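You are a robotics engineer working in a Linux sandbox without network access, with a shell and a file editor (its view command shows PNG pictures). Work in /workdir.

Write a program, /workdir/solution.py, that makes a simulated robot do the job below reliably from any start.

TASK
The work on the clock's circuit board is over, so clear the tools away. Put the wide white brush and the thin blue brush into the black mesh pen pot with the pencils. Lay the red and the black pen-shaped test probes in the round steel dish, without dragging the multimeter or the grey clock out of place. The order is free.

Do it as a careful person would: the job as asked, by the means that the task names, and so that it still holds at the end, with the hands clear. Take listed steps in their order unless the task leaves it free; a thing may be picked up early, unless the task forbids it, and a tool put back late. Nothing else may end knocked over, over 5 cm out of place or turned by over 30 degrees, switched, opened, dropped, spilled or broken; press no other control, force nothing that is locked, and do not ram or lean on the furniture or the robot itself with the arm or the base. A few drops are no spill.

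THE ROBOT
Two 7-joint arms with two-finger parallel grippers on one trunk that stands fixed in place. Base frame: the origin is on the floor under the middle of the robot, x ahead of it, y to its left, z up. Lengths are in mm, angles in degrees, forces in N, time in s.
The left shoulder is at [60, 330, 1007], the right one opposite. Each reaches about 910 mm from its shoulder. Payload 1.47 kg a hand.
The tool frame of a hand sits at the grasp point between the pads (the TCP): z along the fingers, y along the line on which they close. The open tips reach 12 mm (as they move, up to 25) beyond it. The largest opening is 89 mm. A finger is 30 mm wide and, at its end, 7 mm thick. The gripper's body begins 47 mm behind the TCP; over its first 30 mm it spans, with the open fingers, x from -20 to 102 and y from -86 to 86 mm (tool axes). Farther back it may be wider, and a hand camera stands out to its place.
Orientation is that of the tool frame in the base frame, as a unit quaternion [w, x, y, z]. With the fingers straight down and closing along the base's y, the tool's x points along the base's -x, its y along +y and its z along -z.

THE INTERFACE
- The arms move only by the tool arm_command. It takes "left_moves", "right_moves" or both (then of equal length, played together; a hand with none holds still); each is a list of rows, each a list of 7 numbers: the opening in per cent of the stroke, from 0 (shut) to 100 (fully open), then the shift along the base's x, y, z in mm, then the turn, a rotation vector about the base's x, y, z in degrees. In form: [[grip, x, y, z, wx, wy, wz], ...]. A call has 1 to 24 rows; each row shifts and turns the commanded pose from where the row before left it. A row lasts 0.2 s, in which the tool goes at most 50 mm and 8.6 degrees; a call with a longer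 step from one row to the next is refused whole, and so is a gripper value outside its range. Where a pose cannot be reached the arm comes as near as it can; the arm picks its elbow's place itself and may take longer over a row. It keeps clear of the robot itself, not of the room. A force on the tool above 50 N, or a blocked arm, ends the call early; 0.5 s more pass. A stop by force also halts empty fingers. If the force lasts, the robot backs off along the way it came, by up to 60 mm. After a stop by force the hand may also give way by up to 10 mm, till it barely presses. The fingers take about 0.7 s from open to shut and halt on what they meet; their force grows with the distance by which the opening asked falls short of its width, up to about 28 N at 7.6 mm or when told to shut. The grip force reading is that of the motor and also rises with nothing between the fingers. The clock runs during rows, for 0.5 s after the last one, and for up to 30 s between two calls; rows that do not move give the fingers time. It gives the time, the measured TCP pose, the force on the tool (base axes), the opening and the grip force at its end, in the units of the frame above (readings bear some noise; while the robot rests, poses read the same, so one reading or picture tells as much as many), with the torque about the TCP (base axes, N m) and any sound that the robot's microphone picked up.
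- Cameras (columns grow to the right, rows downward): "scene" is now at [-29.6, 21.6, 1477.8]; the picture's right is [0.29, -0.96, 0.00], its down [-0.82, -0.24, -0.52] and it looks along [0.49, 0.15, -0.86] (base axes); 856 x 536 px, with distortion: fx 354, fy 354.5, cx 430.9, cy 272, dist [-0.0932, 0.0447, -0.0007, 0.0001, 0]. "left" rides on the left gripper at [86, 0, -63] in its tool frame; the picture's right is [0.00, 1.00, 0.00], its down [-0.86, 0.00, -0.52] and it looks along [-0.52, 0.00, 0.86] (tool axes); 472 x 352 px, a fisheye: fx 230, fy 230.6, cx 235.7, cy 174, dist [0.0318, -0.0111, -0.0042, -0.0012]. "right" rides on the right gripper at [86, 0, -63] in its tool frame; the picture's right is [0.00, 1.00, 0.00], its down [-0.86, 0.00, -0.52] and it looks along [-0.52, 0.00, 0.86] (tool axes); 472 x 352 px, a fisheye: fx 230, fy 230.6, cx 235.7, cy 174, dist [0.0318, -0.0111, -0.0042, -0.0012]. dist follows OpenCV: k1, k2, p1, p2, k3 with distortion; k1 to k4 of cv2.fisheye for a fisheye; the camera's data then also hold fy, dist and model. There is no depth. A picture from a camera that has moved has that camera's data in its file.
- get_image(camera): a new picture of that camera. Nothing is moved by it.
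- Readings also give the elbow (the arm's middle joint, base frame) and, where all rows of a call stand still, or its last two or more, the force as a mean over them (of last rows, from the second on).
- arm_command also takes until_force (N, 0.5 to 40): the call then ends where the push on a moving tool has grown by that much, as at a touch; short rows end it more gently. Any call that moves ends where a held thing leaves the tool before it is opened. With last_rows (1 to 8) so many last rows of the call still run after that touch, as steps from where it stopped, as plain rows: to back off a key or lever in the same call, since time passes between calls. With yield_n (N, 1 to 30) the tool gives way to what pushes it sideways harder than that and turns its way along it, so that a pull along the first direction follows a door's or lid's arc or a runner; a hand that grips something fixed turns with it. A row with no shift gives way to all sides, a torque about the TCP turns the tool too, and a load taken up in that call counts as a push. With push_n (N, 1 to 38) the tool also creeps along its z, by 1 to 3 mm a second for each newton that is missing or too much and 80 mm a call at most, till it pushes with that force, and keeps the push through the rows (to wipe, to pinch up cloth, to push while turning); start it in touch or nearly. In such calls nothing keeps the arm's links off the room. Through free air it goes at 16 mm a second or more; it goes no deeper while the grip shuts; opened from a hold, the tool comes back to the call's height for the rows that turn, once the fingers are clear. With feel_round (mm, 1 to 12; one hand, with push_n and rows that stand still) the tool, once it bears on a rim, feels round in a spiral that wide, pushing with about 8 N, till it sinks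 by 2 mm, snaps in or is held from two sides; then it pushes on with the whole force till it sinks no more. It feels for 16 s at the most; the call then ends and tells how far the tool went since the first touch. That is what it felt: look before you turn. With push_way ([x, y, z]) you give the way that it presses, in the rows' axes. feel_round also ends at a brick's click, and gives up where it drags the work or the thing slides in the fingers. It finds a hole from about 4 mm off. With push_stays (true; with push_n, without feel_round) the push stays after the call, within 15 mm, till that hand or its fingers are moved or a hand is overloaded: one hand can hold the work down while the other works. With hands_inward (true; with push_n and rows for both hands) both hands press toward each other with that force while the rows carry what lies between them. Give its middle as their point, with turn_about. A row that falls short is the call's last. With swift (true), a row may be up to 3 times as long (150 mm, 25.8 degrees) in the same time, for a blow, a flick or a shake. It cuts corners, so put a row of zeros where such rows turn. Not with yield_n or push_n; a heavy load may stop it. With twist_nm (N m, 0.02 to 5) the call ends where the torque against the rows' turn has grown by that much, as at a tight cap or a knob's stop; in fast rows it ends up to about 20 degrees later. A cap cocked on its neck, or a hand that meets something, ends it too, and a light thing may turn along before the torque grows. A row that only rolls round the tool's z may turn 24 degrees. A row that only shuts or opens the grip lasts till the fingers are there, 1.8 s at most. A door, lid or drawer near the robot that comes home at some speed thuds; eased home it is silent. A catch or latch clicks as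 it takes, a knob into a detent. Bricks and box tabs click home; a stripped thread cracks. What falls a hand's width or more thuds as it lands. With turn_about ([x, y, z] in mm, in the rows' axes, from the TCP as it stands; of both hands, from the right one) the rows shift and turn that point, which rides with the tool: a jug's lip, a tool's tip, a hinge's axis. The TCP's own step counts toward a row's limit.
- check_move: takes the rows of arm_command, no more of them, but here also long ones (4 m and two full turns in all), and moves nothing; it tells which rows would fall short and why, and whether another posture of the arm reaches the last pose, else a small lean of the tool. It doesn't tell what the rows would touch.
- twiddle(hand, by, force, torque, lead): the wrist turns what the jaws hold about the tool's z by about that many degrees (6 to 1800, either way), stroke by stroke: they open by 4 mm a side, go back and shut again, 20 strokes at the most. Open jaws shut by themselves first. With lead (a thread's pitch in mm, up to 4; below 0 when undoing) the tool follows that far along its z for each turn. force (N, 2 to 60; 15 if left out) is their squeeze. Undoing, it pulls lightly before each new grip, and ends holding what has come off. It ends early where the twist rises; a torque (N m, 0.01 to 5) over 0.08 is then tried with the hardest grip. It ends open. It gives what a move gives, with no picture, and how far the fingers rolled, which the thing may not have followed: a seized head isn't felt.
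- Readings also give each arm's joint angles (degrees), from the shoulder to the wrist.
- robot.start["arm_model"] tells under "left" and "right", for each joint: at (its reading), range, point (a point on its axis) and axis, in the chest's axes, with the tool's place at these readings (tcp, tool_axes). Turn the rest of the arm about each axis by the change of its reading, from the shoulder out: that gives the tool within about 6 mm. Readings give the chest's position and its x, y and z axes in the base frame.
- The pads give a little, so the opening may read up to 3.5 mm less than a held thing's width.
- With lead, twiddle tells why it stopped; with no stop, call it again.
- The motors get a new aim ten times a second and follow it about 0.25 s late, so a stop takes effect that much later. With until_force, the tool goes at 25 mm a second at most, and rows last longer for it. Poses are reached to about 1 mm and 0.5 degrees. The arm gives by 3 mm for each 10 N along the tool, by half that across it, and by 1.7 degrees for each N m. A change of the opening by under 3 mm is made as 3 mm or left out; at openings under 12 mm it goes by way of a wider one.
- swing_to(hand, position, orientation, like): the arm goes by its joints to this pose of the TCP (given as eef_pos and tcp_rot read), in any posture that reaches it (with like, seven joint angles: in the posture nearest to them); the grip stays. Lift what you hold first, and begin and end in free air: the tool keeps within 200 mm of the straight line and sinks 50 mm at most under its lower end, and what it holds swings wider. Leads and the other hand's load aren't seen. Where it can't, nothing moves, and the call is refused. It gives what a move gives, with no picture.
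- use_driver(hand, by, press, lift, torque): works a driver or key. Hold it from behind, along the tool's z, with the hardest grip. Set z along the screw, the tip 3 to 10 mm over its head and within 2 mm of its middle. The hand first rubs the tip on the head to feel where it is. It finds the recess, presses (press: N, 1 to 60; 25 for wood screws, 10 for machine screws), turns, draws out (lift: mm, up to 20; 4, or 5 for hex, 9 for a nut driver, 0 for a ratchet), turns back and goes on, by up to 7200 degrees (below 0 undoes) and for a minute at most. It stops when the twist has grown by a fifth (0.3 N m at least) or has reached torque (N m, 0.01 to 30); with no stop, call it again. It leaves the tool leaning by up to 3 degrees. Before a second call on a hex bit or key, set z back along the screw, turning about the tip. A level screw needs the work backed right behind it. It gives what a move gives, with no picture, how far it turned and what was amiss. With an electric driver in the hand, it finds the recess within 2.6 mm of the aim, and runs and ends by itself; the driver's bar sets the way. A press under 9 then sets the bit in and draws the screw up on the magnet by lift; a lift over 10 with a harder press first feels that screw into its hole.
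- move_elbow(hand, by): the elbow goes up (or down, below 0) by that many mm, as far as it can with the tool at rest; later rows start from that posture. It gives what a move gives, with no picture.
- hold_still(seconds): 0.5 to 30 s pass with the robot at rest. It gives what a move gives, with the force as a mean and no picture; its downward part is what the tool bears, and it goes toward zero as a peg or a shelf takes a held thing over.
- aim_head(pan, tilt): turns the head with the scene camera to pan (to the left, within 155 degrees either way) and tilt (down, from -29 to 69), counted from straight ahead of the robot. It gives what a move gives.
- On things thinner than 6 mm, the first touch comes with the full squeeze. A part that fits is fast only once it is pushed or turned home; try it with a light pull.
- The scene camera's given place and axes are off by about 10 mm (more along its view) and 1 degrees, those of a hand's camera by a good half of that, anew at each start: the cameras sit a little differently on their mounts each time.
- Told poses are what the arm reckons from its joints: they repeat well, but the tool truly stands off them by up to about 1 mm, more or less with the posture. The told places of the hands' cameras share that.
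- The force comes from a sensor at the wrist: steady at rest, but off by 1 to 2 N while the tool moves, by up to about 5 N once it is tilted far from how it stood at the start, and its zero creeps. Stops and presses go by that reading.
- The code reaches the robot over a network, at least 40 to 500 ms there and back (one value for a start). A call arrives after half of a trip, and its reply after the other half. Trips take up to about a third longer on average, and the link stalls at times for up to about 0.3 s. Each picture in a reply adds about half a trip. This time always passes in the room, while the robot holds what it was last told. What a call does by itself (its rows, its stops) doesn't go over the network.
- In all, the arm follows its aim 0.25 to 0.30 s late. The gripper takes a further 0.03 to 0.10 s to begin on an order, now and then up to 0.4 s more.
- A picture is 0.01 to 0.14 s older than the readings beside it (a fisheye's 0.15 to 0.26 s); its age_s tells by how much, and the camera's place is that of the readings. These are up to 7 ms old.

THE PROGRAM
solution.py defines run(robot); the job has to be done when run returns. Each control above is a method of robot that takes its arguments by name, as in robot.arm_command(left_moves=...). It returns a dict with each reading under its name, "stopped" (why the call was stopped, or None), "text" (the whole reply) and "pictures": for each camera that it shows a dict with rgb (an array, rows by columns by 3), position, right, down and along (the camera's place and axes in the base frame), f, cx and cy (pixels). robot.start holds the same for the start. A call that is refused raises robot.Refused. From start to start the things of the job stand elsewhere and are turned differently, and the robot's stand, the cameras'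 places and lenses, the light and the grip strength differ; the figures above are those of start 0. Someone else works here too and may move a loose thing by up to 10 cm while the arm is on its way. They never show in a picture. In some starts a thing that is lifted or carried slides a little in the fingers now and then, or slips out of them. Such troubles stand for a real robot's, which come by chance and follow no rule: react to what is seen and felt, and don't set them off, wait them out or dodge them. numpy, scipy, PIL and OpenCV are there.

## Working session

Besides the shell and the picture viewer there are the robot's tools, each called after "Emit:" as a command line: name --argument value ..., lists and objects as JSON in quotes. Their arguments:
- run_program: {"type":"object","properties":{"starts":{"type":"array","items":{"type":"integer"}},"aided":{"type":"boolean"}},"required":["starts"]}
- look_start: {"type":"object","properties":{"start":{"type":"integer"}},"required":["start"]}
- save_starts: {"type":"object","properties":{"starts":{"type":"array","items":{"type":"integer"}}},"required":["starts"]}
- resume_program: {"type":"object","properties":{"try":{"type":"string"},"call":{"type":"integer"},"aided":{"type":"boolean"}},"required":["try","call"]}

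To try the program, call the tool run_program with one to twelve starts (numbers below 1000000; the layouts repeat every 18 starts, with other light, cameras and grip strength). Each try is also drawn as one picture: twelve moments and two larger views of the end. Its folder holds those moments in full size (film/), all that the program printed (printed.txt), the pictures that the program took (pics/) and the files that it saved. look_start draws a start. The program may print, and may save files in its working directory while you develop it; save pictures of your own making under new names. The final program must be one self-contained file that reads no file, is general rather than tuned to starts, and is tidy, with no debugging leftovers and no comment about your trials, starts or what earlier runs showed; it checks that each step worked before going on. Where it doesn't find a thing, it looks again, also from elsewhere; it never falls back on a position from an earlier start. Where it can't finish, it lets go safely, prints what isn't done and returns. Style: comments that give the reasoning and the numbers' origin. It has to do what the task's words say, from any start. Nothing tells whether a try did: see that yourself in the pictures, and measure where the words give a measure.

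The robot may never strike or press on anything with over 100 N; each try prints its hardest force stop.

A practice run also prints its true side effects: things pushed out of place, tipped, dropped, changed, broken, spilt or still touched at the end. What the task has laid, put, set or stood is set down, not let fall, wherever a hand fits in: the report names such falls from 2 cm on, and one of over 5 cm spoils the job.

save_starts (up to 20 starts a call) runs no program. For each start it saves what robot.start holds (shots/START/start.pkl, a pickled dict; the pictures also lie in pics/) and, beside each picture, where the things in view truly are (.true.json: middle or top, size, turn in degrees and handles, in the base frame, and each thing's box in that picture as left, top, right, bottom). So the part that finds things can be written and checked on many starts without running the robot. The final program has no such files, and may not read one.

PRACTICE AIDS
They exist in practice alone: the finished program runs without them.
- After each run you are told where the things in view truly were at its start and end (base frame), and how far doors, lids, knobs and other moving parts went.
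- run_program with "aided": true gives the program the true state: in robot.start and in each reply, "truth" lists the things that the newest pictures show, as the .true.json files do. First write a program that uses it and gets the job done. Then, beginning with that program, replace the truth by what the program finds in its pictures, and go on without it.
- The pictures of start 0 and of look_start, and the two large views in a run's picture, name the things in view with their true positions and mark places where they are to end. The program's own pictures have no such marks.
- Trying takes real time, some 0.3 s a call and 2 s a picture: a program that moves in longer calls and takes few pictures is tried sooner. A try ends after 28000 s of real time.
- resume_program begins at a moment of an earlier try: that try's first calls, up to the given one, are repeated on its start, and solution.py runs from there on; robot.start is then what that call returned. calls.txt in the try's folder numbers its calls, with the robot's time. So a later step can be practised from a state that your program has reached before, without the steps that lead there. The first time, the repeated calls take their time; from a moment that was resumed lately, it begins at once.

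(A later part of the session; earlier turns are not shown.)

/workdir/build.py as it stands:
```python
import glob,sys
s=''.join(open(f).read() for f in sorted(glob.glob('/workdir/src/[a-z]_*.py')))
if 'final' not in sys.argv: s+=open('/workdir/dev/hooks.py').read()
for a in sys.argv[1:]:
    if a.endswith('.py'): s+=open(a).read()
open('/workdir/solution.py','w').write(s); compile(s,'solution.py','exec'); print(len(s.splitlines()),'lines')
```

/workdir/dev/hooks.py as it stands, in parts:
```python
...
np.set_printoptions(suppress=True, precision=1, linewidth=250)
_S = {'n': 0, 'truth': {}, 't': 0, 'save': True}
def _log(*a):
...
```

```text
truly, parts that move: range dial turns from 0 (shut) to 270 (open) degrees: 135 at the start, 135 to 135 on the way, 135 at the end; menu mouse button slides from 0 (shut) to 1 (open) mm: -0 at the start, -0 to -0 on the way, -0 at the end; main mouse button slides from 0 (shut) to 1 (open) mm: -0 at the start, -0 to -0 on the way, -0 at the end; keypad enter key slides from 0 (shut) to 4 (open) mm: -0 at the start, -0 to -0 on the way, -0 at the end; keypad period key slides from 0 (shut) to 4 (open) mm: -0 at the start, -0 to -0 on the way, -0 at the end; keypad three key slides from 0 (shut) to 4 (open) mm: -0 at the start, -0 to -0 on the way, -0 at the end; scroll wheel turns from 0 (shut) to 360 (open) degrees: -0 at the start, -0 to -0 on the way, -0 at the end
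Traceback (most recent call last):
  File "solution.py", line 1818, in run
    try: _run(_R(robot))
         ~~~~^^^^^^^^^^^
  File "solution.py", line 1734, in run
    job.attempt(job.work)
    ~~~~~~~~~~~^^^^^^^^^^
  File "solution.py", line 1702, in attempt
    return step(*arguments)
  File "solution.py", line 1723, in work
    self.survey()
    ~~~~~~~~~~~^^
  File "solution.py", line 1755, in g
    try: r = f(self, *a, **k)
             ~^^^^^^^^^^^^^^^
  File "solution.py", line 1322, in survey
    views[side], floors[side] = self.calibrate_camera(arm)
                                ~~~~~~~~~~~~~~~~~~~~~^^^^^
  File "solution.py", line 1307, in calibrate_camera
    views.append(arm.look())
                 ~~~~~~~~^^
  File "solution.py", line 1758, in g
    m = fmt(self, r, *a, **k)
  File "solution.py", line 1776, in _look
    new = [t for t in T if t not in _S.setdefault('seen', [])]; _S['seen'] += new
                                                                ~~^^^^^^^^
KeyError: 'seen'

start 106: the program crashed; ended at 5 s after 4 calls; force stops 0; side effects: none; picture: runs/031_start106/film.png
truly, at the start (base frame, mm): flat brush middle [629.0, 106.0, 774.0], turned 171.0 degrees; pen pot middle [585.0, -133.0, 802.0], turned 60.0 degrees; fine brush middle [480.0, -176.0, 756.0], turned -87.0 degrees; test probe middle [607.0, 271.0, 759.0], turned -88.0 degrees; steel parts dish middle [580.0, 460.0, 774.0], turned -90.0 degrees; test probe middle [656.0, 350.0, 759.0], turned -89.0 degrees; multimeter middle [511.0, 303.0, 766.0], turned 16.0 degrees; alarm clock middle [655.0, 196.0, 772.0], turned -95.0 degrees; short pencil middle [587.0, -120.0, 823.0], turned 60.0 degrees; short pencil middle [583.0, -146.0, 823.0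], turned 60.0 degrees; computer mouse middle [597.0, 11.0, 773.0], turned -91.0 degrees; test lead plug middle [530.0, 269.0, 787.0], turned 16.0 degrees; test lead plug middle [534.0, 255.0, 787.0], turned 16.0 degrees; range dial middle [512.0, 299.0, 783.0], turned to 135.0 degrees (shut 0.0, open 270.0); menu mouse button middle [635.0, -6.0, 775.0], slid to -0.0 (shut 0.0, open 1.0); main mouse button middle [636.0, 26.0, 775.0], slid to -0.0 (shut 0.0, open 1.0)
truly, at the end (base frame, mm): flat brush middle [629.0, 106.0, 774.0], turned 171.0 degrees; pen pot middle [585.0, -133.0, 802.0], turned 60.0 degrees; fine brush middle [480.0, -176.0, 756.0], turned -87.0 degrees; test probe middle [607.0, 271.0, 759.0], turned -88.0 degrees; steel parts dish middle [580.0, 460.0, 774.0], turned -90.0 degrees; test probe middle [656.0, 350.0, 759.0], turned -89.0 degrees; multimeter middle [511.0, 303.0, 766.0], turned 16.0 degrees; alarm clock middle [655.0, 196.0, 772.0], turned -95.0 degrees; short pencil middle [587.0, -120.0, 823.0], turned 60.0 degrees; short pencil middle [583.0, -146.0, 823.0], turned 60.0 degrees; menu mouse button middle [635.0, -6.0, 775.0], slid to -0.0 (shut 0.0, open 1.0); scroll wheel middle [631.0, 10.0, 777.0], turned to -0.0 degrees (shut 0.0, open 360.0); computer mouse middle [597.0, 11.0, 773.0], turned -91.0 degrees; main mouse button middle [636.0, 26.0, 775.0], slid to -0.0 (shut 0.0, open 1.0); keypad enter key middle [718.0, -13.0, 782.0], slid to -0.0 (shut 0.0, open 4.0); keypad period key middle [709.0, 6.0, 782.0], slid to -0.0 (shut 0.0, open 4.0)
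truly, parts that move: range dial turns from 0 (shut) to 270 (open) degrees: 135 at the start, 135 to 135 on the way, 135 at the end; menu mouse button slides from 0 (shut) to 1 (open) mm: -0 at the start, -0 to -0 on the way, -0 at the end; main mouse button slides from 0 (shut) to 1 (open) mm: -0 at the start, -0 to -0 on the way, -0 at the end; keypad enter key slides from 0 (shut) to 4 (open) mm: -0 at the start, -0 to -0 on the way, -0 at the end; keypad period key slides from 0 (shut) to 4 (open) mm: -0 at the start, -0 to -0 on the way, -0 at the end; keypad three key slides from 0 (shut) to 4 (open) mm: -0 at the start, -0 to -0 on the way, -0 at the end; scroll wheel turns from 0 (shut) to 360 (open) degrees: -0 at the start, -0 to -0 on the way, -0 at the end
Traceback (most recent call last):
  File "solution.py", line 1818, in run
    try: _run(_R(robot))
         ~~~~^^^^^^^^^^^
  File "solution.py", line 1734, in run
    job.attempt(job.work)
    ~~~~~~~~~~~^^^^^^^^^^
  File "solution.py", line 1702, in attempt
    return step(*arguments)
  File "solution.py", line 1723, in work
    self.survey()
    ~~~~~~~~~~~^^
  File "solution.py", line 1755, in g
    try: r = f(self, *a, **k)
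             ~^^^^^^^^^^^^^^^
  File "solution.py", line 1322, in survey
    views[side], floors[side] = self.calibrate_camera(arm)
                                ~~~~~~~~~~~~~~~~~~~~~^^^^^
  File "solution.py", line 1307, in calibrate_camera
    views.append(arm.look())
                 ~~~~~~~~^^
  File "solution.py", line 1758, in g
    m = fmt(self, r, *a, **k)
  File "solution.py", line 1776, in _look
    new = [t for t in T if t not in _S.setdefault('seen', [])]; _S['seen'] += new
                                                                ~~^^^^^^^^
KeyError: 'seen'

start 107: the program crashed; ended at 4 s after 4 calls; force stops 0; side effects: none; picture: runs/031_start107/film.png
truly, at the start (base frame, mm): flat brush middle [629.0, 106.0, 774.0], turned 171.0 degrees; pen pot middle [600.0, -217.0, 802.0], turned -143.0 degrees; fine brush middle [506.0, -189.0, 756.0], turned -81.0 degrees; test probe middle [607.0, 271.0, 759.0], turned -88.0 degrees; steel parts dish middle [580.0, 460.0, 774.0], turned -90.0 degrees; test probe middle [656.0, 350.0, 759.0], turned -89.0 degrees; multimeter middle [531.0, 279.0, 766.0], turned -5.0 degrees; alarm clock middle [655.0, 196.0, 772.0], turned -95.0 degrees; short pencil middle [607.0, -206.0, 823.0], turned -143.0 degrees; short pencil middle [593.0, -228.0, 823.0], turned -143.0 degrees; test lead plug middle [535.0, 226.0, 787.0], turned -5.0 degrees; test lead plug middle [536.0, 240.0, 787.0], turned -5.0 degrees; computer mouse middle [597.0, 11.0, 773.0], turned -91.0 degrees; range dial middle [531.0, 275.0, 783.0], turned to 135.0 degrees (shut 0.0, open 270.0); menu mouse button middle [635.0, -6.0, 775.0], slid to -0.0 (shut 0.0, open 1.0); main mouse button middle [636.0,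 26.0, 775.0], slid to -0.0 (shut 0.0, open 1.0)
truly, at the end (base frame, mm): flat brush middle [629.0, 106.0, 774.0], turned 171.0 degrees; pen pot middle [600.0, -217.0, 802.0], turned -143.0 degrees; fine brush middle [506.0, -189.0, 756.0], turned -81.0 degrees; test probe middle [607.0, 271.0, 759.0], turned -88.0 degrees; steel parts dish middle [580.0, 460.0, 774.0], turned -90.0 degrees; test probe middle [656.0, 350.0, 759.0], turned -89.0 degrees; multimeter middle [531.0, 279.0, 766.0], turned -5.0 degrees; alarm clock middle [655.0, 196.0, 772.0], turned -95.0 degrees; short pencil middle [607.0, -206.0, 823.0], turned -143.0 degrees; short pencil middle [593.0, -228.0, 823.0], turned -143.0 degrees; menu mouse button middle [635.0, -6.0, 775.0], slid to -0.0 (shut 0.0, open 1.0); computer mouse middle [597.0, 11.0, 773.0], turned -91.0 degrees; main mouse button middle [636.0, 26.0, 775.0], slid to -0.0 (shut 0.0, open 1.0); keypad enter key middle [718.0, -13.0, 782.0], slid to -0.0 (shut 0.0, open 4.0); keypad period key middle [709.0, 6.0, 782.0], slid to -0.0 (shut 0.0, open 4.0); keypad three key middle [728.0, 6.0, 782.0], slid to -0.0 (shut 0.0, open 4.0)
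truly, parts that move: range dial turns from 0 (shut) to 270 (open) degrees: 135 at the start, 135 to 135 on the way, 135 at the end; menu mouse button slides from 0 (shut) to 1 (open) mm: -0 at the start, -0 to -0 on the way, -0 at the end; main mouse button slides from 0 (shut) to 1 (open) mm: -0 at the start, -0 to -0 on the way, -0 at the end; keypad enter key slides from 0 (shut) to 4 (open) mm: -0 at the start, -0 to -0 on the way, -0 at the end; keypad period key slides from 0 (shut) to 4 (open) mm: -0 at the start, -0 to -0 on the way, -0 at the end; keypad three key slides from 0 (shut) to 4 (open) mm: -0 at the start, -0 to -0 on the way, -0 at the end
Traceback (most recent call last):
  File "solution.py", line 1818, in run
    try: _run(_R(robot))
         ~~~~^^^^^^^^^^^
  File "solution.py", line 1734, in run
    job.attempt(job.work)
    ~~~~~~~~~~~^^^^^^^^^^
  File "solution.py", line 1702, in attempt
    return step(*arguments)
  File "solution.py", line 1723, in work
    self.survey()
    ~~~~~~~~~~~^^
  File "solution.py", line 1755, in g
    try: r = f(self, *a, **k)
             ~^^^^^^^^^^^^^^^
  File "solution.py", line 1322, in survey
    views[side], floors[side] = self.calibrate_camera(arm)
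                                ~~~~~~~~~~~~~~~~~~~~~^^^^^
  File "solution.py", line 1307, in calibrate_camera
    views.append(arm.look())
                 ~~~~~~~~^^
  File "solution.py", line 1758, in g
    m = fmt(self, r, *a, **k)
  File "solution.py", line 1776, in _look
    new = [t for t in T if t not in _S.setdefault('seen', [])]; _S['seen'] += new
                                                                ~~^^^^^^^^
KeyError: 'seen'

start 108: the program crashed; ended at 5 s after 4 calls; force stops 0; side effects: none; picture: runs/031_start108/film.png
truly, at the start (base frame, mm): flat brush middle [629.0, 107.0, 774.0], turned 171.0 degrees; pen pot middle [534.0, -165.0, 802.0], turned -149.0 degrees; fine brush middle [641.0, -207.0, 756.0], turned 88.0 degrees; test probe middle [607.0, 271.0, 759.0], turned -88.0 degrees; steel parts dish middle [572.0, 444.0, 774.0], turned -84.0 degrees; test probe middle [739.0, 515.0, 759.0], turned 97.0 degrees; multimeter middle [490.0, 263.0, 766.0], turned -172.0 degrees; alarm clock middle [655.0, 196.0, 772.0], turned -95.0 degrees; test lead plug middle [475.0, 313.0, 787.0], turned -172.0 degrees; test lead plug middle [477.0, 300.0, 787.0], turned -172.0 degrees; range dial middle [489.0, 267.0, 783.0], turned to 135.0 degrees (shut 0.0, open 270.0); test lead middle [531.0, 313.0, 740.0]; test lead middle [473.0, 362.0, 694.0]; ribbon cable middle [617.0, 196.0, 777.0], its own corners [[614.0, 204.0, 762.0], [614.0, 187.0, 762.0], [627.0, 188.0, 788.0], [628.0, 205.0, 788.0]], 53% lying open; short pencil middle [526.0, -175.0, 823.0], turned -149.0 degrees; short pencil middle [542.0, -155.0, 823.0], turned -149.0 degrees
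truly, at the end (base frame, mm): flat brush middle [629.0, 107.0, 774.0], turned 171.0 degrees; pen pot middle [534.0, -165.0, 802.0], turned -149.0 degrees; fine brush middle [641.0, -207.0, 756.0], turned 88.0 degrees; test probe middle [607.0, 271.0, 759.0], turned -88.0 degrees; steel parts dish middle [572.0, 444.0, 774.0], turned -84.0 degrees; test probe middle [739.0, 515.0, 759.0], turned 97.0 degrees; multimeter middle [490.0, 263.0, 766.0], turned -172.0 degrees; alarm clock middle [655.0, 196.0, 772.0], turned -95.0 degrees; short pencil middle [542.0, -155.0, 823.0], turned -149.0 degrees; short pencil middle [526.0, -175.0, 823.0], turned -149.0 degrees; menu mouse button middle [635.0, -6.0, 775.0], slid to -0.0 (shut 0.0, open 1.0); scroll wheel middle [631.0, 10.0, 777.0], turned to -0.0 degrees (shut 0.0, open 360.0); computer mouse middle [597.0, 11.0, 773.0], turned -91.0 degrees; main mouse button middle [636.0, 26.0, 775.0], slid to -0.0 (shut 0.0, open 1.0); keypad enter key middle [718.0, -13.0, 782.0], slid to -0.0 (shut 0.0, open 4.0); keypad period key middle [709.0, 6.0, 782.0], slid to -0.0 (shut 0.0, open 4.0)
truly, parts that move: range dial turns from 0 (shut) to 270 (open) degrees: 135 at the start, 135 to 135 on the way, 135 at the end; menu mouse button slides from 0 (shut) to 1 (open) mm: -0 at the start, -0 to -0 on the way, -0 at the end; main mouse button slides from 0 (shut) to 1 (open) mm: -0 at the start, -0 to -0 on the way, -0 at the end; keypad enter key slides from 0 (shut) to 4 (open) mm: -0 at the start, -0 to -0 on the way, -0 at the end; keypad period key slides from 0 (shut) to 4 (open) mm: -0 at the start, -0 to -0 on the way, -0 at the end; keypad three key slides from 0 (shut) to 4 (open) mm: -0 at the start, -0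 to -0 on the way, -0 at the end; scroll wheel turns from 0 (shut) to 360 (open) degrees: -0 at the start, -0 to -0 on the way, -0 at the end
Traceback (most recent call last):
  File "solution.py", line 1818, in run
    try: _run(_R(robot))
         ~~~~^^^^^^^^^^^
  File "solution.py", line 1734, in run
    job.attempt(job.work)
    ~~~~~~~~~~~^^^^^^^^^^
  File "solution.py", line 1702, in attempt
    return step(*arguments)
  File "solution.py", line 1723, in work
    self.survey()
    ~~~~~~~~~~~^^
  File "solution.py", line 1755, in g
    try: r = f(self, *a, **k)
             ~^^^^^^^^^^^^^^^
  File "solution.py", line 1322, in survey
    views[side], floors[side] = self.calibrate_camera(arm)
                                ~~~~~~~~~~~~~~~~~~~~~^^^^^
  File "solution.py", line 1307, in calibrate_camera
    views.append(arm.look())
                 ~~~~~~~~^^
  File "solution.py", line 1758, in g
    m = fmt(self, r, *a, **k)
  File "solution.py", line 1776, in _look
    new = [t for t in T if t not in _S.setdefault('seen', [])]; _S['seen'] += new
                                                                ~~^^^^^^^^
KeyError: 'seen'

start 109: the program crashed; ended at 5 s after 4 calls; force stops 0; side effects: none; picture: runs/031_start109/film.png
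truly, at the start (base frame, mm): flat brush middle [629.0, 106.0, 774.0], turned 171.0 degrees; pen pot middle [550.0, -164.0, 802.0], turned 103.0 degrees; fine brush middle [589.0, -87.0, 756.0], turned 0.0 degrees; test probe middle [607.0, 271.0, 759.0], turned -88.0 degrees; steel parts dish middle [580.0, 460.0, 774.0], turned -90.0 degrees; test probe middle [656.0, 350.0, 759.0], turned -90.0 degrees; multimeter middle [500.0, 233.0, 766.0], turned -16.0 degrees; alarm clock middle [655.0, 196.0, 772.0], turned -95.0 degrees; short pencil middle [543.0, -153.0, 823.0], turned 103.0 degrees; short pencil middle [557.0, -175.0, 823.0], turned 103.0 degrees; computer mouse middle [597.0, 11.0, 773.0], turned -91.0 degrees; range dial middle [499.0, 229.0, 783.0], turned to 135.0 degrees (shut 0.0, open 270.0); test lead plug middle [494.0, 181.0, 787.0], turned -16.0 degrees; test lead plug middle [498.0, 194.0, 787.0], turned -16.0 degrees; menu mouse button middle [635.0, -6.0, 775.0], slid to -0.0 (shut 0.0, open 1.0); main mouse button middle [636.0, 26.0, 775.0], slid to -0.0 (shut 0.0, open 1.0)
truly, at the end (base frame, mm): flat brush middle [629.0, 106.0, 774.0], turned 171.0 degrees; pen pot middle [550.0, -164.0, 802.0], turned 103.0 degrees; fine brush middle [589.0, -87.0, 756.0], turned 0.0 degrees; test probe middle [607.0, 271.0, 759.0], turned -88.0 degrees; steel parts dish middle [580.0, 460.0, 774.0], turned -90.0 degrees; test probe middle [656.0, 350.0, 759.0], turned -90.0 degrees; multimeter middle [500.0, 233.0, 766.0], turned -16.0 degrees; alarm clock middle [655.0, 196.0, 772.0], turned -95.0 degrees; short pencil middle [543.0, -153.0, 823.0], turned 103.0 degrees; short pencil middle [557.0, -175.0, 823.0], turned 103.0 degrees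; menu mouse button middle [635.0, -6.0, 775.0], slid to -0.0 (shut 0.0, open 1.0); computer mouse middle [597.0, 11.0, 773.0], turned -91.0 degrees; main mouse button middle [636.0, 26.0, 775.0], slid to -0.0 (shut 0.0, open 1.0); keypad enter key middle [718.0, -13.0, 782.0], slid to -0.0 (shut 0.0, open 4.0); keypad period key middle [709.0, 6.0, 782.0], slid to -0.0 (shut 0.0, open 4.0); keypad three key middle [728.0, 6.0, 782.0], slid to -0.0 (shut 0.0, open 4.0)
truly, parts that move: range dial turns from 0 (shut) to 270 (open) degrees: 135 at the start, 135 to 135 on the way, 135 at the end; menu mouse button slides from 0 (shut) to 1 (open) mm: -0 at the start, -0 to -0 on the way, -0 at the end; main mouse button slides from 0 (shut) to 1 (open) mm: -0 at the start, -0 to -0 on the way, -0 at the end; keypad enter key slides from 0 (shut) to 4 (open) mm: -0 at the start, -0 to -0 on the way, -0 at the end; keypad period key slides from 0 (shut) to 4 (open) mm: -0 at the start, -0 to -0 on the way, -0 at the end; keypad zero key slides from 0 (shut) to 4 (open) mm: -0 at the start, -0 to -0 on the way, -0 at the end; keypad three key slides from 0 (shut) to 4 (open) mm: -0 at the start, -0 to -0 on the way, -0 at the end
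Traceback (most recent call last):
  File "solution.py", line 1818, in run
    try: _run(_R(robot))
         ~~~~^^^^^^^^^^^
  File "solution.py", line 1734, in run
    job.attempt(job.work)
    ~~~~~~~~~~~^^^^^^^^^^
  File "solution.py", line 1702, in attempt
    return step(*arguments)
  File "solution.py", line 1723, in work
    self.survey()
    ~~~~~~~~~~~^^
  File "solution.py", line 1755, in g
    try: r = f(self, *a, **k)
             ~^^^^^^^^^^^^^^^
  File "solution.py", line 1322, in survey
    views[side], floors[side] = self.calibrate_camera(arm)
                                ~~~~~~~~~~~~~~~~~~~~~^^^^^
  File "solution.py", line 1307, in calibrate_camera
    views.append(arm.look())
                 ~~~~~~~~^^
  File "solution.py", line 1758, in g
    m = fmt(self, r, *a, **k)
  File "solution.py", line 1776, in _look
    new = [t for t in T if t not in _S.setdefault('seen', [])]; _S['seen'] += new
                                                                ~~^^^^^^^^
KeyError: 'seen'

start 110: the program crashed; ended at 5 s after 4 calls; force stops 0; side effects: none; picture: runs/031_start110/film.png
truly, at the start (base frame, mm): flat brush middle [579.0, 106.0, 774.0], turned 171.0 degrees; pen pot middle [521.0, -211.0, 802.0], turned -20.0 degrees; fine brush middle [629.0, -206.0, 756.0], turned -99.0 degrees; test probe middle [557.0, 271.0, 759.0], turned -88.0 degrees; steel parts dish middle [530.0, 460.0, 774.0], turned -90.0 degrees; test probe middle [673.0, 510.0, 759.0], turned -69.0 degrees; multimeter middle [443.0, 220.0, 766.0], turned 7.0 degrees; alarm clock middle [605.0, 196.0, 772.0], turned -95.0 degrees; range dial middle [444.0, 216.0, 783.0], turned to 135.0 degrees (shut 0.0, open 270.0); test lead plug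 middle [456.0, 183.0, 787.0], turned 7.0 degrees; test lead plug middle [457.0, 169.0, 787.0], turned 7.0 degrees; test lead middle [514.0, 299.0, 760.0]; short pencil middle [508.0, -211.0, 823.0], turned -20.0 degrees; short pencil middle [534.0, -211.0, 823.0], turned -20.0 degrees; ribbon cable middle [567.0, 196.0, 777.0], its own corners [[564.0, 204.0, 762.0], [564.0, 187.0, 762.0], [577.0, 187.0, 788.0], [578.0, 204.0, 788.0]], 53% lying open; computer mouse middle [547.0, 11.0, 773.0], turned -91.0 degrees
truly, at the end (base frame, mm): flat brush middle [579.0, 106.0, 774.0], turned 171.0 degrees; pen pot middle [521.0, -211.0, 802.0], turned -20.0 degrees; fine brush middle [629.0, -206.0, 756.0], turned -99.0 degrees; test probe middle [557.0, 271.0, 759.0], turned -88.0 degrees; steel parts dish middle [530.0, 460.0, 774.0], turned -90.0 degrees; test probe middle [673.0, 510.0, 759.0], turned -69.0 degrees; multimeter middle [443.0, 220.0, 766.0], turned 7.0 degrees; alarm clock middle [605.0, 196.0, 772.0], turned -95.0 degrees; short pencil middle [534.0, -211.0, 823.0], turned -20.0 degrees; short pencil middle [508.0, -211.0, 823.0], turned -20.0 degrees; menu mouse button middle [585.0, -6.0, 775.0], slid to -0.0 (shut 0.0, open 1.0); scroll wheel middle [581.0, 10.0, 777.0], turned to -0.0 degrees (shut 0.0, open 360.0); keypad enter key middle [668.0, -13.0, 782.0], slid to -0.0 (shut 0.0, open 4.0); computer mouse middle [547.0, 11.0, 773.0], turned -91.0 degrees; main mouse button middle [586.0, 26.0, 775.0], slid to -0.0 (shut 0.0, open 1.0); keypad period key middle [659.0, 6.0, 782.0], slid to -0.0 (shut 0.0, open 4.0)
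truly, parts that move: range dial turns from 0 (shut) to 270 (open) degrees: 135 at the start, 135 to 135 on the way, 135 at the end; menu mouse button slides from 0 (shut) to 1 (open) mm: -0 at the start, -0 to -0 on the way, -0 at the end; keypad enter key slides from 0 (shut) to 4 (open) mm: -0 at the start, -0 to -0 on the way, -0 at the end; main mouse button slides from 0 (shut) to 1 (open) mm: -0 at the start, -0 to -0 on the way, -0 at the end; keypad period key slides from 0 (shut) to 4 (open) mm: -0 at the start, -0 to -0 on the way, -0 at the end; keypad three key slides from 0 (shut) to 4 (open) mm: -0 at the start, -0 to -0 on the way, -0 at the end; scroll wheel turns from 0 (shut) to 360 (open) degrees: -0 at the start, -0 to -0 on the way, -0 at the end
Traceback (most recent call last):
  File "solution.py", line 1818, in run
    try: _run(_R(robot))
         ~~~~^^^^^^^^^^^
  File "solution.py", line 1734, in run
    job.attempt(job.work)
    ~~~~~~~~~~~^^^^^^^^^^
  File "solution.py", line 1702, in attempt
    return step(*arguments)
  File "solution.py", line 1723, in work
    self.survey()
    ~~~~~~~~~~~^^
  File "solution.py", line 1755, in g
    try: r = f(self, *a, **k)
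             ~^^^^^^^^^^^^^^^
  File "solution.py", line 1322, in survey
    views[side], floors[side] = self.calibrate_camera(arm)
                                ~~~~~~~~~~~~~~~~~~~~~^^^^^
  File "solution.py", line 1307, in calibrate_camera
    views.append(arm.look())
                 ~~~~~~~~^^
  File "solution.py", line 1758, in g
    m = fmt(self, r, *a, **k)
  File "solution.py", line 1776, in _look
    new = [t for t in T if t not in _S.setdefault('seen', [])]; _S['seen'] += new
                                                                ~~^^^^^^^^
KeyError: 'seen'

start 111: the program crashed; ended at 5 s after 4 calls; force stops 0; side effects: none; picture: runs/031_start111/film.png
truly, at the start (base frame, mm): flat brush middle [679.0, 106.0, 774.0], turned 171.0 degrees; pen pot middle [639.0, -107.0, 802.0], turned -155.0 degrees; fine brush middle [552.0, -109.0, 756.0], turned -90.0 degrees; test probe middle [657.0, 271.0, 759.0], turned -88.0 degrees; steel parts dish middle [630.0, 460.0, 774.0], turned -90.0 degrees; test probe middle [705.0, 350.0, 759.0], turned -90.0 degrees; multimeter middle [566.0, 317.0, 766.0], turned -105.0 degrees; alarm clock middle [705.0, 196.0, 772.0], turned -95.0 degrees; short pencil middle [630.0, -116.0, 823.0], turned -155.0 degrees; short pencil middle [648.0, -98.0, 823.0], turned -155.0 degrees; computer mouse middle [647.0, 11.0, 773.0], turned -91.0 degrees; menu mouse button middle [685.0, -6.0, 775.0], slid to -0.0 (shut 0.0, open 1.0); main mouse button middle [686.0, 26.0, 775.0], slid to -0.0 (shut 0.0, open 1.0); test lead plug middle [514.0, 322.0, 787.0], turned -105.0 degrees; test lead plug middle [527.0, 319.0, 787.0], turned -105.0 degrees
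truly, at the end (base frame, mm): flat brush middle [679.0, 106.0, 774.0], turned 171.0 degrees; pen pot middle [639.0, -107.0, 802.0], turned -155.0 degrees; fine brush middle [552.0, -109.0, 756.0], turned -90.0 degrees; test probe middle [657.0, 271.0, 759.0], turned -88.0 degrees; steel parts dish middle [630.0, 460.0, 774.0], turned -90.0 degrees; test probe middle [705.0, 350.0, 759.0], turned -90.0 degrees; multimeter middle [566.0, 317.0, 766.0], turned -105.0 degrees; alarm clock middle [705.0, 196.0, 772.0], turned -95.0 degrees; short pencil middle [630.0, -116.0, 823.0], turned -155.0 degrees; short pencil middle [648.0, -98.0, 823.0], turned -155.0 degrees; computer mouse middle [647.0, 11.0, 773.0], turned -91.0 degrees; menu mouse button middle [685.0, -6.0, 775.0], slid to -0.0 (shut 0.0, open 1.0); main mouse button middle [686.0, 26.0, 775.0], slid to -0.0 (shut 0.0, open 1.0); keypad enter key middle [768.0, -13.0, 782.0], slid to -0.0 (shut 0.0, open 4.0); keypad period key middle [759.0, 6.0, 782.0], slid to -0.0 (shut 0.0, open 4.0); keypad zero key middle [760.0, 35.0, 782.0], slid to -0.0 (shut 0.0, open 4.0)
truly, parts that move: menu mouse button slides from 0 (shut) to 1 (open) mm: -0 at the start, -0 to -0 on the way, -0 at the end; main mouse button slides from 0 (shut) to 1 (open) mm: -0 at the start, -0 to -0 on the way, -0 at the end; keypad enter key slides from 0 (shut) to 4 (open) mm: -0 at the start, -0 to -0 on the way, -0 at the end; keypad period key slides from 0 (shut) to 4 (open) mm: -0 at the start, -0 to -0 on the way, -0 at the end; keypad zero key slides from 0 (shut) to 4 (open) mm: -0 at the start, -0 to -0 on the way, -0 at the end
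Traceback (most recent call last):
  File "solution.py", line 1818, in run
    try: _run(_R(robot))
         ~~~~^^^^^^^^^^^
  File "solution.py", line 1734, in run
    job.attempt(job.work)
    ~~~~~~~~~~~^^^^^^^^^^
  File "solution.py", line 1702, in attempt
    return step(*arguments)
  File "solution.py", line 1723, in work
    self.survey()
    ~~~~~~~~~~~^^
  File "solution.py", line 1755, in g
    try: r = f(self, *a, **k)
             ~^^^^^^^^^^^^^^^
  File "solution.py", line 1322, in survey
    views[side], floors[side] = self.calibrate_camera(arm)
                                ~~~~~~~~~~~~~~~~~~~~~^^^^^
  File "solution.py", line 1307, in calibrate_camera
    views.append(arm.look())
                 ~~~~~~~~^^
  File "solution.py", line 1758, in g
    m = fmt(self, r, *a, **k)
  File "solution.py", line 1776, in _look
    new = [t for t in T if t not in _S.setdefault('seen', [])]; _S['seen'] += new
                                                                ~~^^^^^^^^
KeyError: 'seen'
```

```bash
cd /workdir; sed -i "s/^_S = {'n': 0,/_S = {'seen': [], 'n': 0,/" dev/hooks.py; grep -n "^_S = " dev/hooks.py; python build.py; rm -rf runs/031_*
```

```text
6:_S = {'seen': [], 'n': 0, 'truth': {}, 't': 0, 'save': True}
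1821 lines
```

Emit:
run_program --starts '[121,122]'

```text
start 121: the program ran to its end; ended at 473 s after 251 calls; force stops 0; side effects: none; picture: runs/032_start121/film.png
truly, at the start (base frame, mm): flat brush middle [679.0, 156.0, 774.0], turned 171.0 degrees; pen pot middle [675.0, -200.0, 802.0], turned -165.0 degrees; fine brush middle [718.0, -73.0, 756.0], turned 25.0 degrees; test probe middle [657.0, 321.0, 759.0], turned -88.0 degrees; steel parts dish middle [630.0, 510.0, 774.0], turned -90.0 degrees; test probe middle [706.0, 400.0, 759.0], turned -90.0 degrees; multimeter middle [540.0, 336.0, 766.0], turned -3.0 degrees; alarm clock middle [705.0, 246.0, 772.0], turned -95.0 degrees; short pencil middle [664.0, -207.0, 823.0], turned -165.0 degrees; short pencil middle [686.0, -193.0, 823.0], turned -165.0 degrees; computer mouse middle [647.0, 61.0, 773.0], turned -91.0 degrees; test lead plug middle [546.0, 284.0, 787.0], turned -3.0 degrees; test lead plug middle [546.0, 298.0, 787.0], turned -3.0 degrees; menu mouse button middle [685.0, 44.0, 775.0], slid to -0.0 (shut 0.0, open 1.0); range dial middle [540.0, 332.0, 783.0], turned to 135.0 degrees (shut 0.0, open 270.0); main mouse button middle [686.0, 76.0, 775.0], slid to -0.0 (shut 0.0, open 1.0)
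truly, at the end (base frame, mm): flat brush middle [662.0, -210.0, 834.0], turned -177.0 degrees; pen pot middle [675.0, -200.0, 802.0], turned -165.0 degrees; fine brush middle [685.0, -171.0, 840.0], turned 47.0 degrees; test probe middle [636.0, 497.0, 776.0], turned 15.0 degrees; steel parts dish middle [630.0, 510.0, 774.0], turned -90.0 degrees; test probe middle [629.0, 527.0, 776.0], turned 18.0 degrees; multimeter middle [540.0, 336.0, 766.0], turned -3.0 degrees; alarm clock middle [705.0, 246.0, 772.0], turned -95.0 degrees; range dial middle [540.0, 332.0, 783.0], turned to 135.0 degrees (shut 0.0, open 270.0); test lead plug middle [546.0, 298.0, 787.0], turned -3.0 degrees; test lead plug middle [546.0, 284.0, 787.0], turned -3.0 degrees; test lead middle [528.0, 316.0, 725.0]; short pencil middle [664.0, -200.0, 821.0], turned -146.0 degrees; short pencil middle [683.0, -188.0, 823.0], turned -171.0 degrees; ribbon cable middle [667.0, 246.0, 777.0], its own corners [[664.0, 254.0, 762.0], [664.0, 237.0, 762.0], [677.0, 237.0, 788.0], [678.0, 254.0, 788.0]], 53% lying open; test lead middle [504.0, 381.0, 650.0]
truly, parts that move: menu mouse button slides from 0 (shut) to 1 (open) mm: -0 at the start, -0 to -0 on the way, -0 at the end; range dial turns from 0 (shut) to 270 (open) degrees: 135 at the start, 135 to 135 on the way, 135 at the end; main mouse button slides from 0 (shut) to 1 (open) mm: -0 at the start, -0 to -0 on the way, -0 at the end; keypad enter key slides from 0 (shut) to 4 (open) mm: -0 at the start, -0 to -0 on the way, -0 at the end; keypad period key slides from 0 (shut) to 4 (open) mm: -0 at the start, -0 to -0 on the way, -0 at the end; keypad three key slides from 0 (shut) to 4 (open) mm: -0 at the start, -0 to -0 on the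 way, -0 at the end; scroll wheel turns from 0 (shut) to 360 (open) degrees: -0 at the start, -0 to -0 on the way, -0 at the end; keypad plus key slides from 0 (shut) to 4 (open) mm: -0 at the start, -0 to -0 on the way, -0 at the end

start 122: the program ran to its end; ended at 599 s after 275 calls; force stops 0; side effects: none; picture: runs/032_start122/film.png
truly, at the start (base frame, mm): flat brush middle [579.0, 157.0, 774.0], turned 171.0 degrees; pen pot middle [623.0, -95.0, 802.0], turned 140.0 degrees; fine brush middle [455.0, -115.0, 756.0], turned 79.0 degrees; test probe middle [557.0, 321.0, 759.0], turned -88.0 degrees; steel parts dish middle [530.0, 510.0, 774.0], turned -90.0 degrees; test probe middle [717.0, 597.0, 758.0], turned 95.0 degrees; multimeter middle [467.0, 276.0, 766.0], turned 15.0 degrees; alarm clock middle [605.0, 246.0, 772.0], turned -95.0 degrees; range dial middle [468.0, 272.0, 783.0], turned to 135.0 degrees (shut 0.0, open 270.0); test lead plug middle [485.0, 242.0, 787.0], turned 15.0 degrees; test lead plug middle [489.0, 228.0, 787.0], turned 15.0 degrees
truly, at the end (base frame, mm): flat brush middle [628.0, -106.0, 834.0], turned -49.0 degrees; pen pot middle [625.0, -94.0, 802.0], turned 140.0 degrees; fine brush middle [603.0, -119.0, 841.0], turned -113.0 degrees; test probe middle [532.0, 496.0, 781.0], turned 14.0 degrees; steel parts dish middle [530.0, 510.0, 774.0], turned -90.0 degrees; test probe middle [531.0, 524.0, 775.0], turned 16.0 degrees; multimeter middle [467.0, 276.0, 766.0], turned 15.0 degrees; alarm clock middle [605.0, 246.0, 772.0], turned -95.0 degrees; range dial middle [468.0, 272.0, 783.0], turned to 135.0 degrees (shut 0.0, open 270.0); test lead middle [530.0, 427.0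, 781.0]; test lead plug middle [485.0, 242.0, 787.0], turned 15.0 degrees; test lead plug middle [489.0, 228.0, 787.0], turned 15.0 degrees; computer power button middle [705.0, -503.0, 1121.0], slid to -0.0 (shut 0.0, open 2.0); plastic jug middle [634.0, -363.0, 818.0], turned -10.0 degrees; ribbon cable middle [567.0, 246.0, 777.0], its own corners [[564.0, 254.0, 762.0], [564.0, 237.0, 762.0], [577.0, 238.0, 788.0], [578.0, 255.0, 788.0]], 53% lying open; clock circuit board middle [549.0, 240.0, 757.0], turned -90.0 degrees
truly, parts that move: range dial turns from 0 (shut) to 270 (open) degrees: 135 at the start, 135 to 135 on the way, 135 at the end; menu mouse button slides from 0 (shut) to 1 (open) mm: -0 at the start, -0 to -0 on the way, -0 at the end; keypad enter key slides from 0 (shut) to 4 (open) mm: -0 at the start, -0 to -0 on the way, -0 at the end; keypad period key slides from 0 (shut) to 4 (open) mm: -0 at the start, -0 to -0 on the way, -0 at the end; main mouse button slides from 0 (shut) to 1 (open) mm: -0 at the start, -0 to -0 on the way, -0 at the end; keypad plus key slides from 0 (shut) to 4 (open) mm: -0 at the start, -0 to -0 on the way, -0 at the end; scroll wheel turns from 0 (shut) to 360 (open) degrees: -0 at the start, -0 to -0 on the way, -0 at the end; keypad minus key slides from 0 (shut) to 4 (open) mm: -0 at the start, -0 to -0 on the way, -0 at the end
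```

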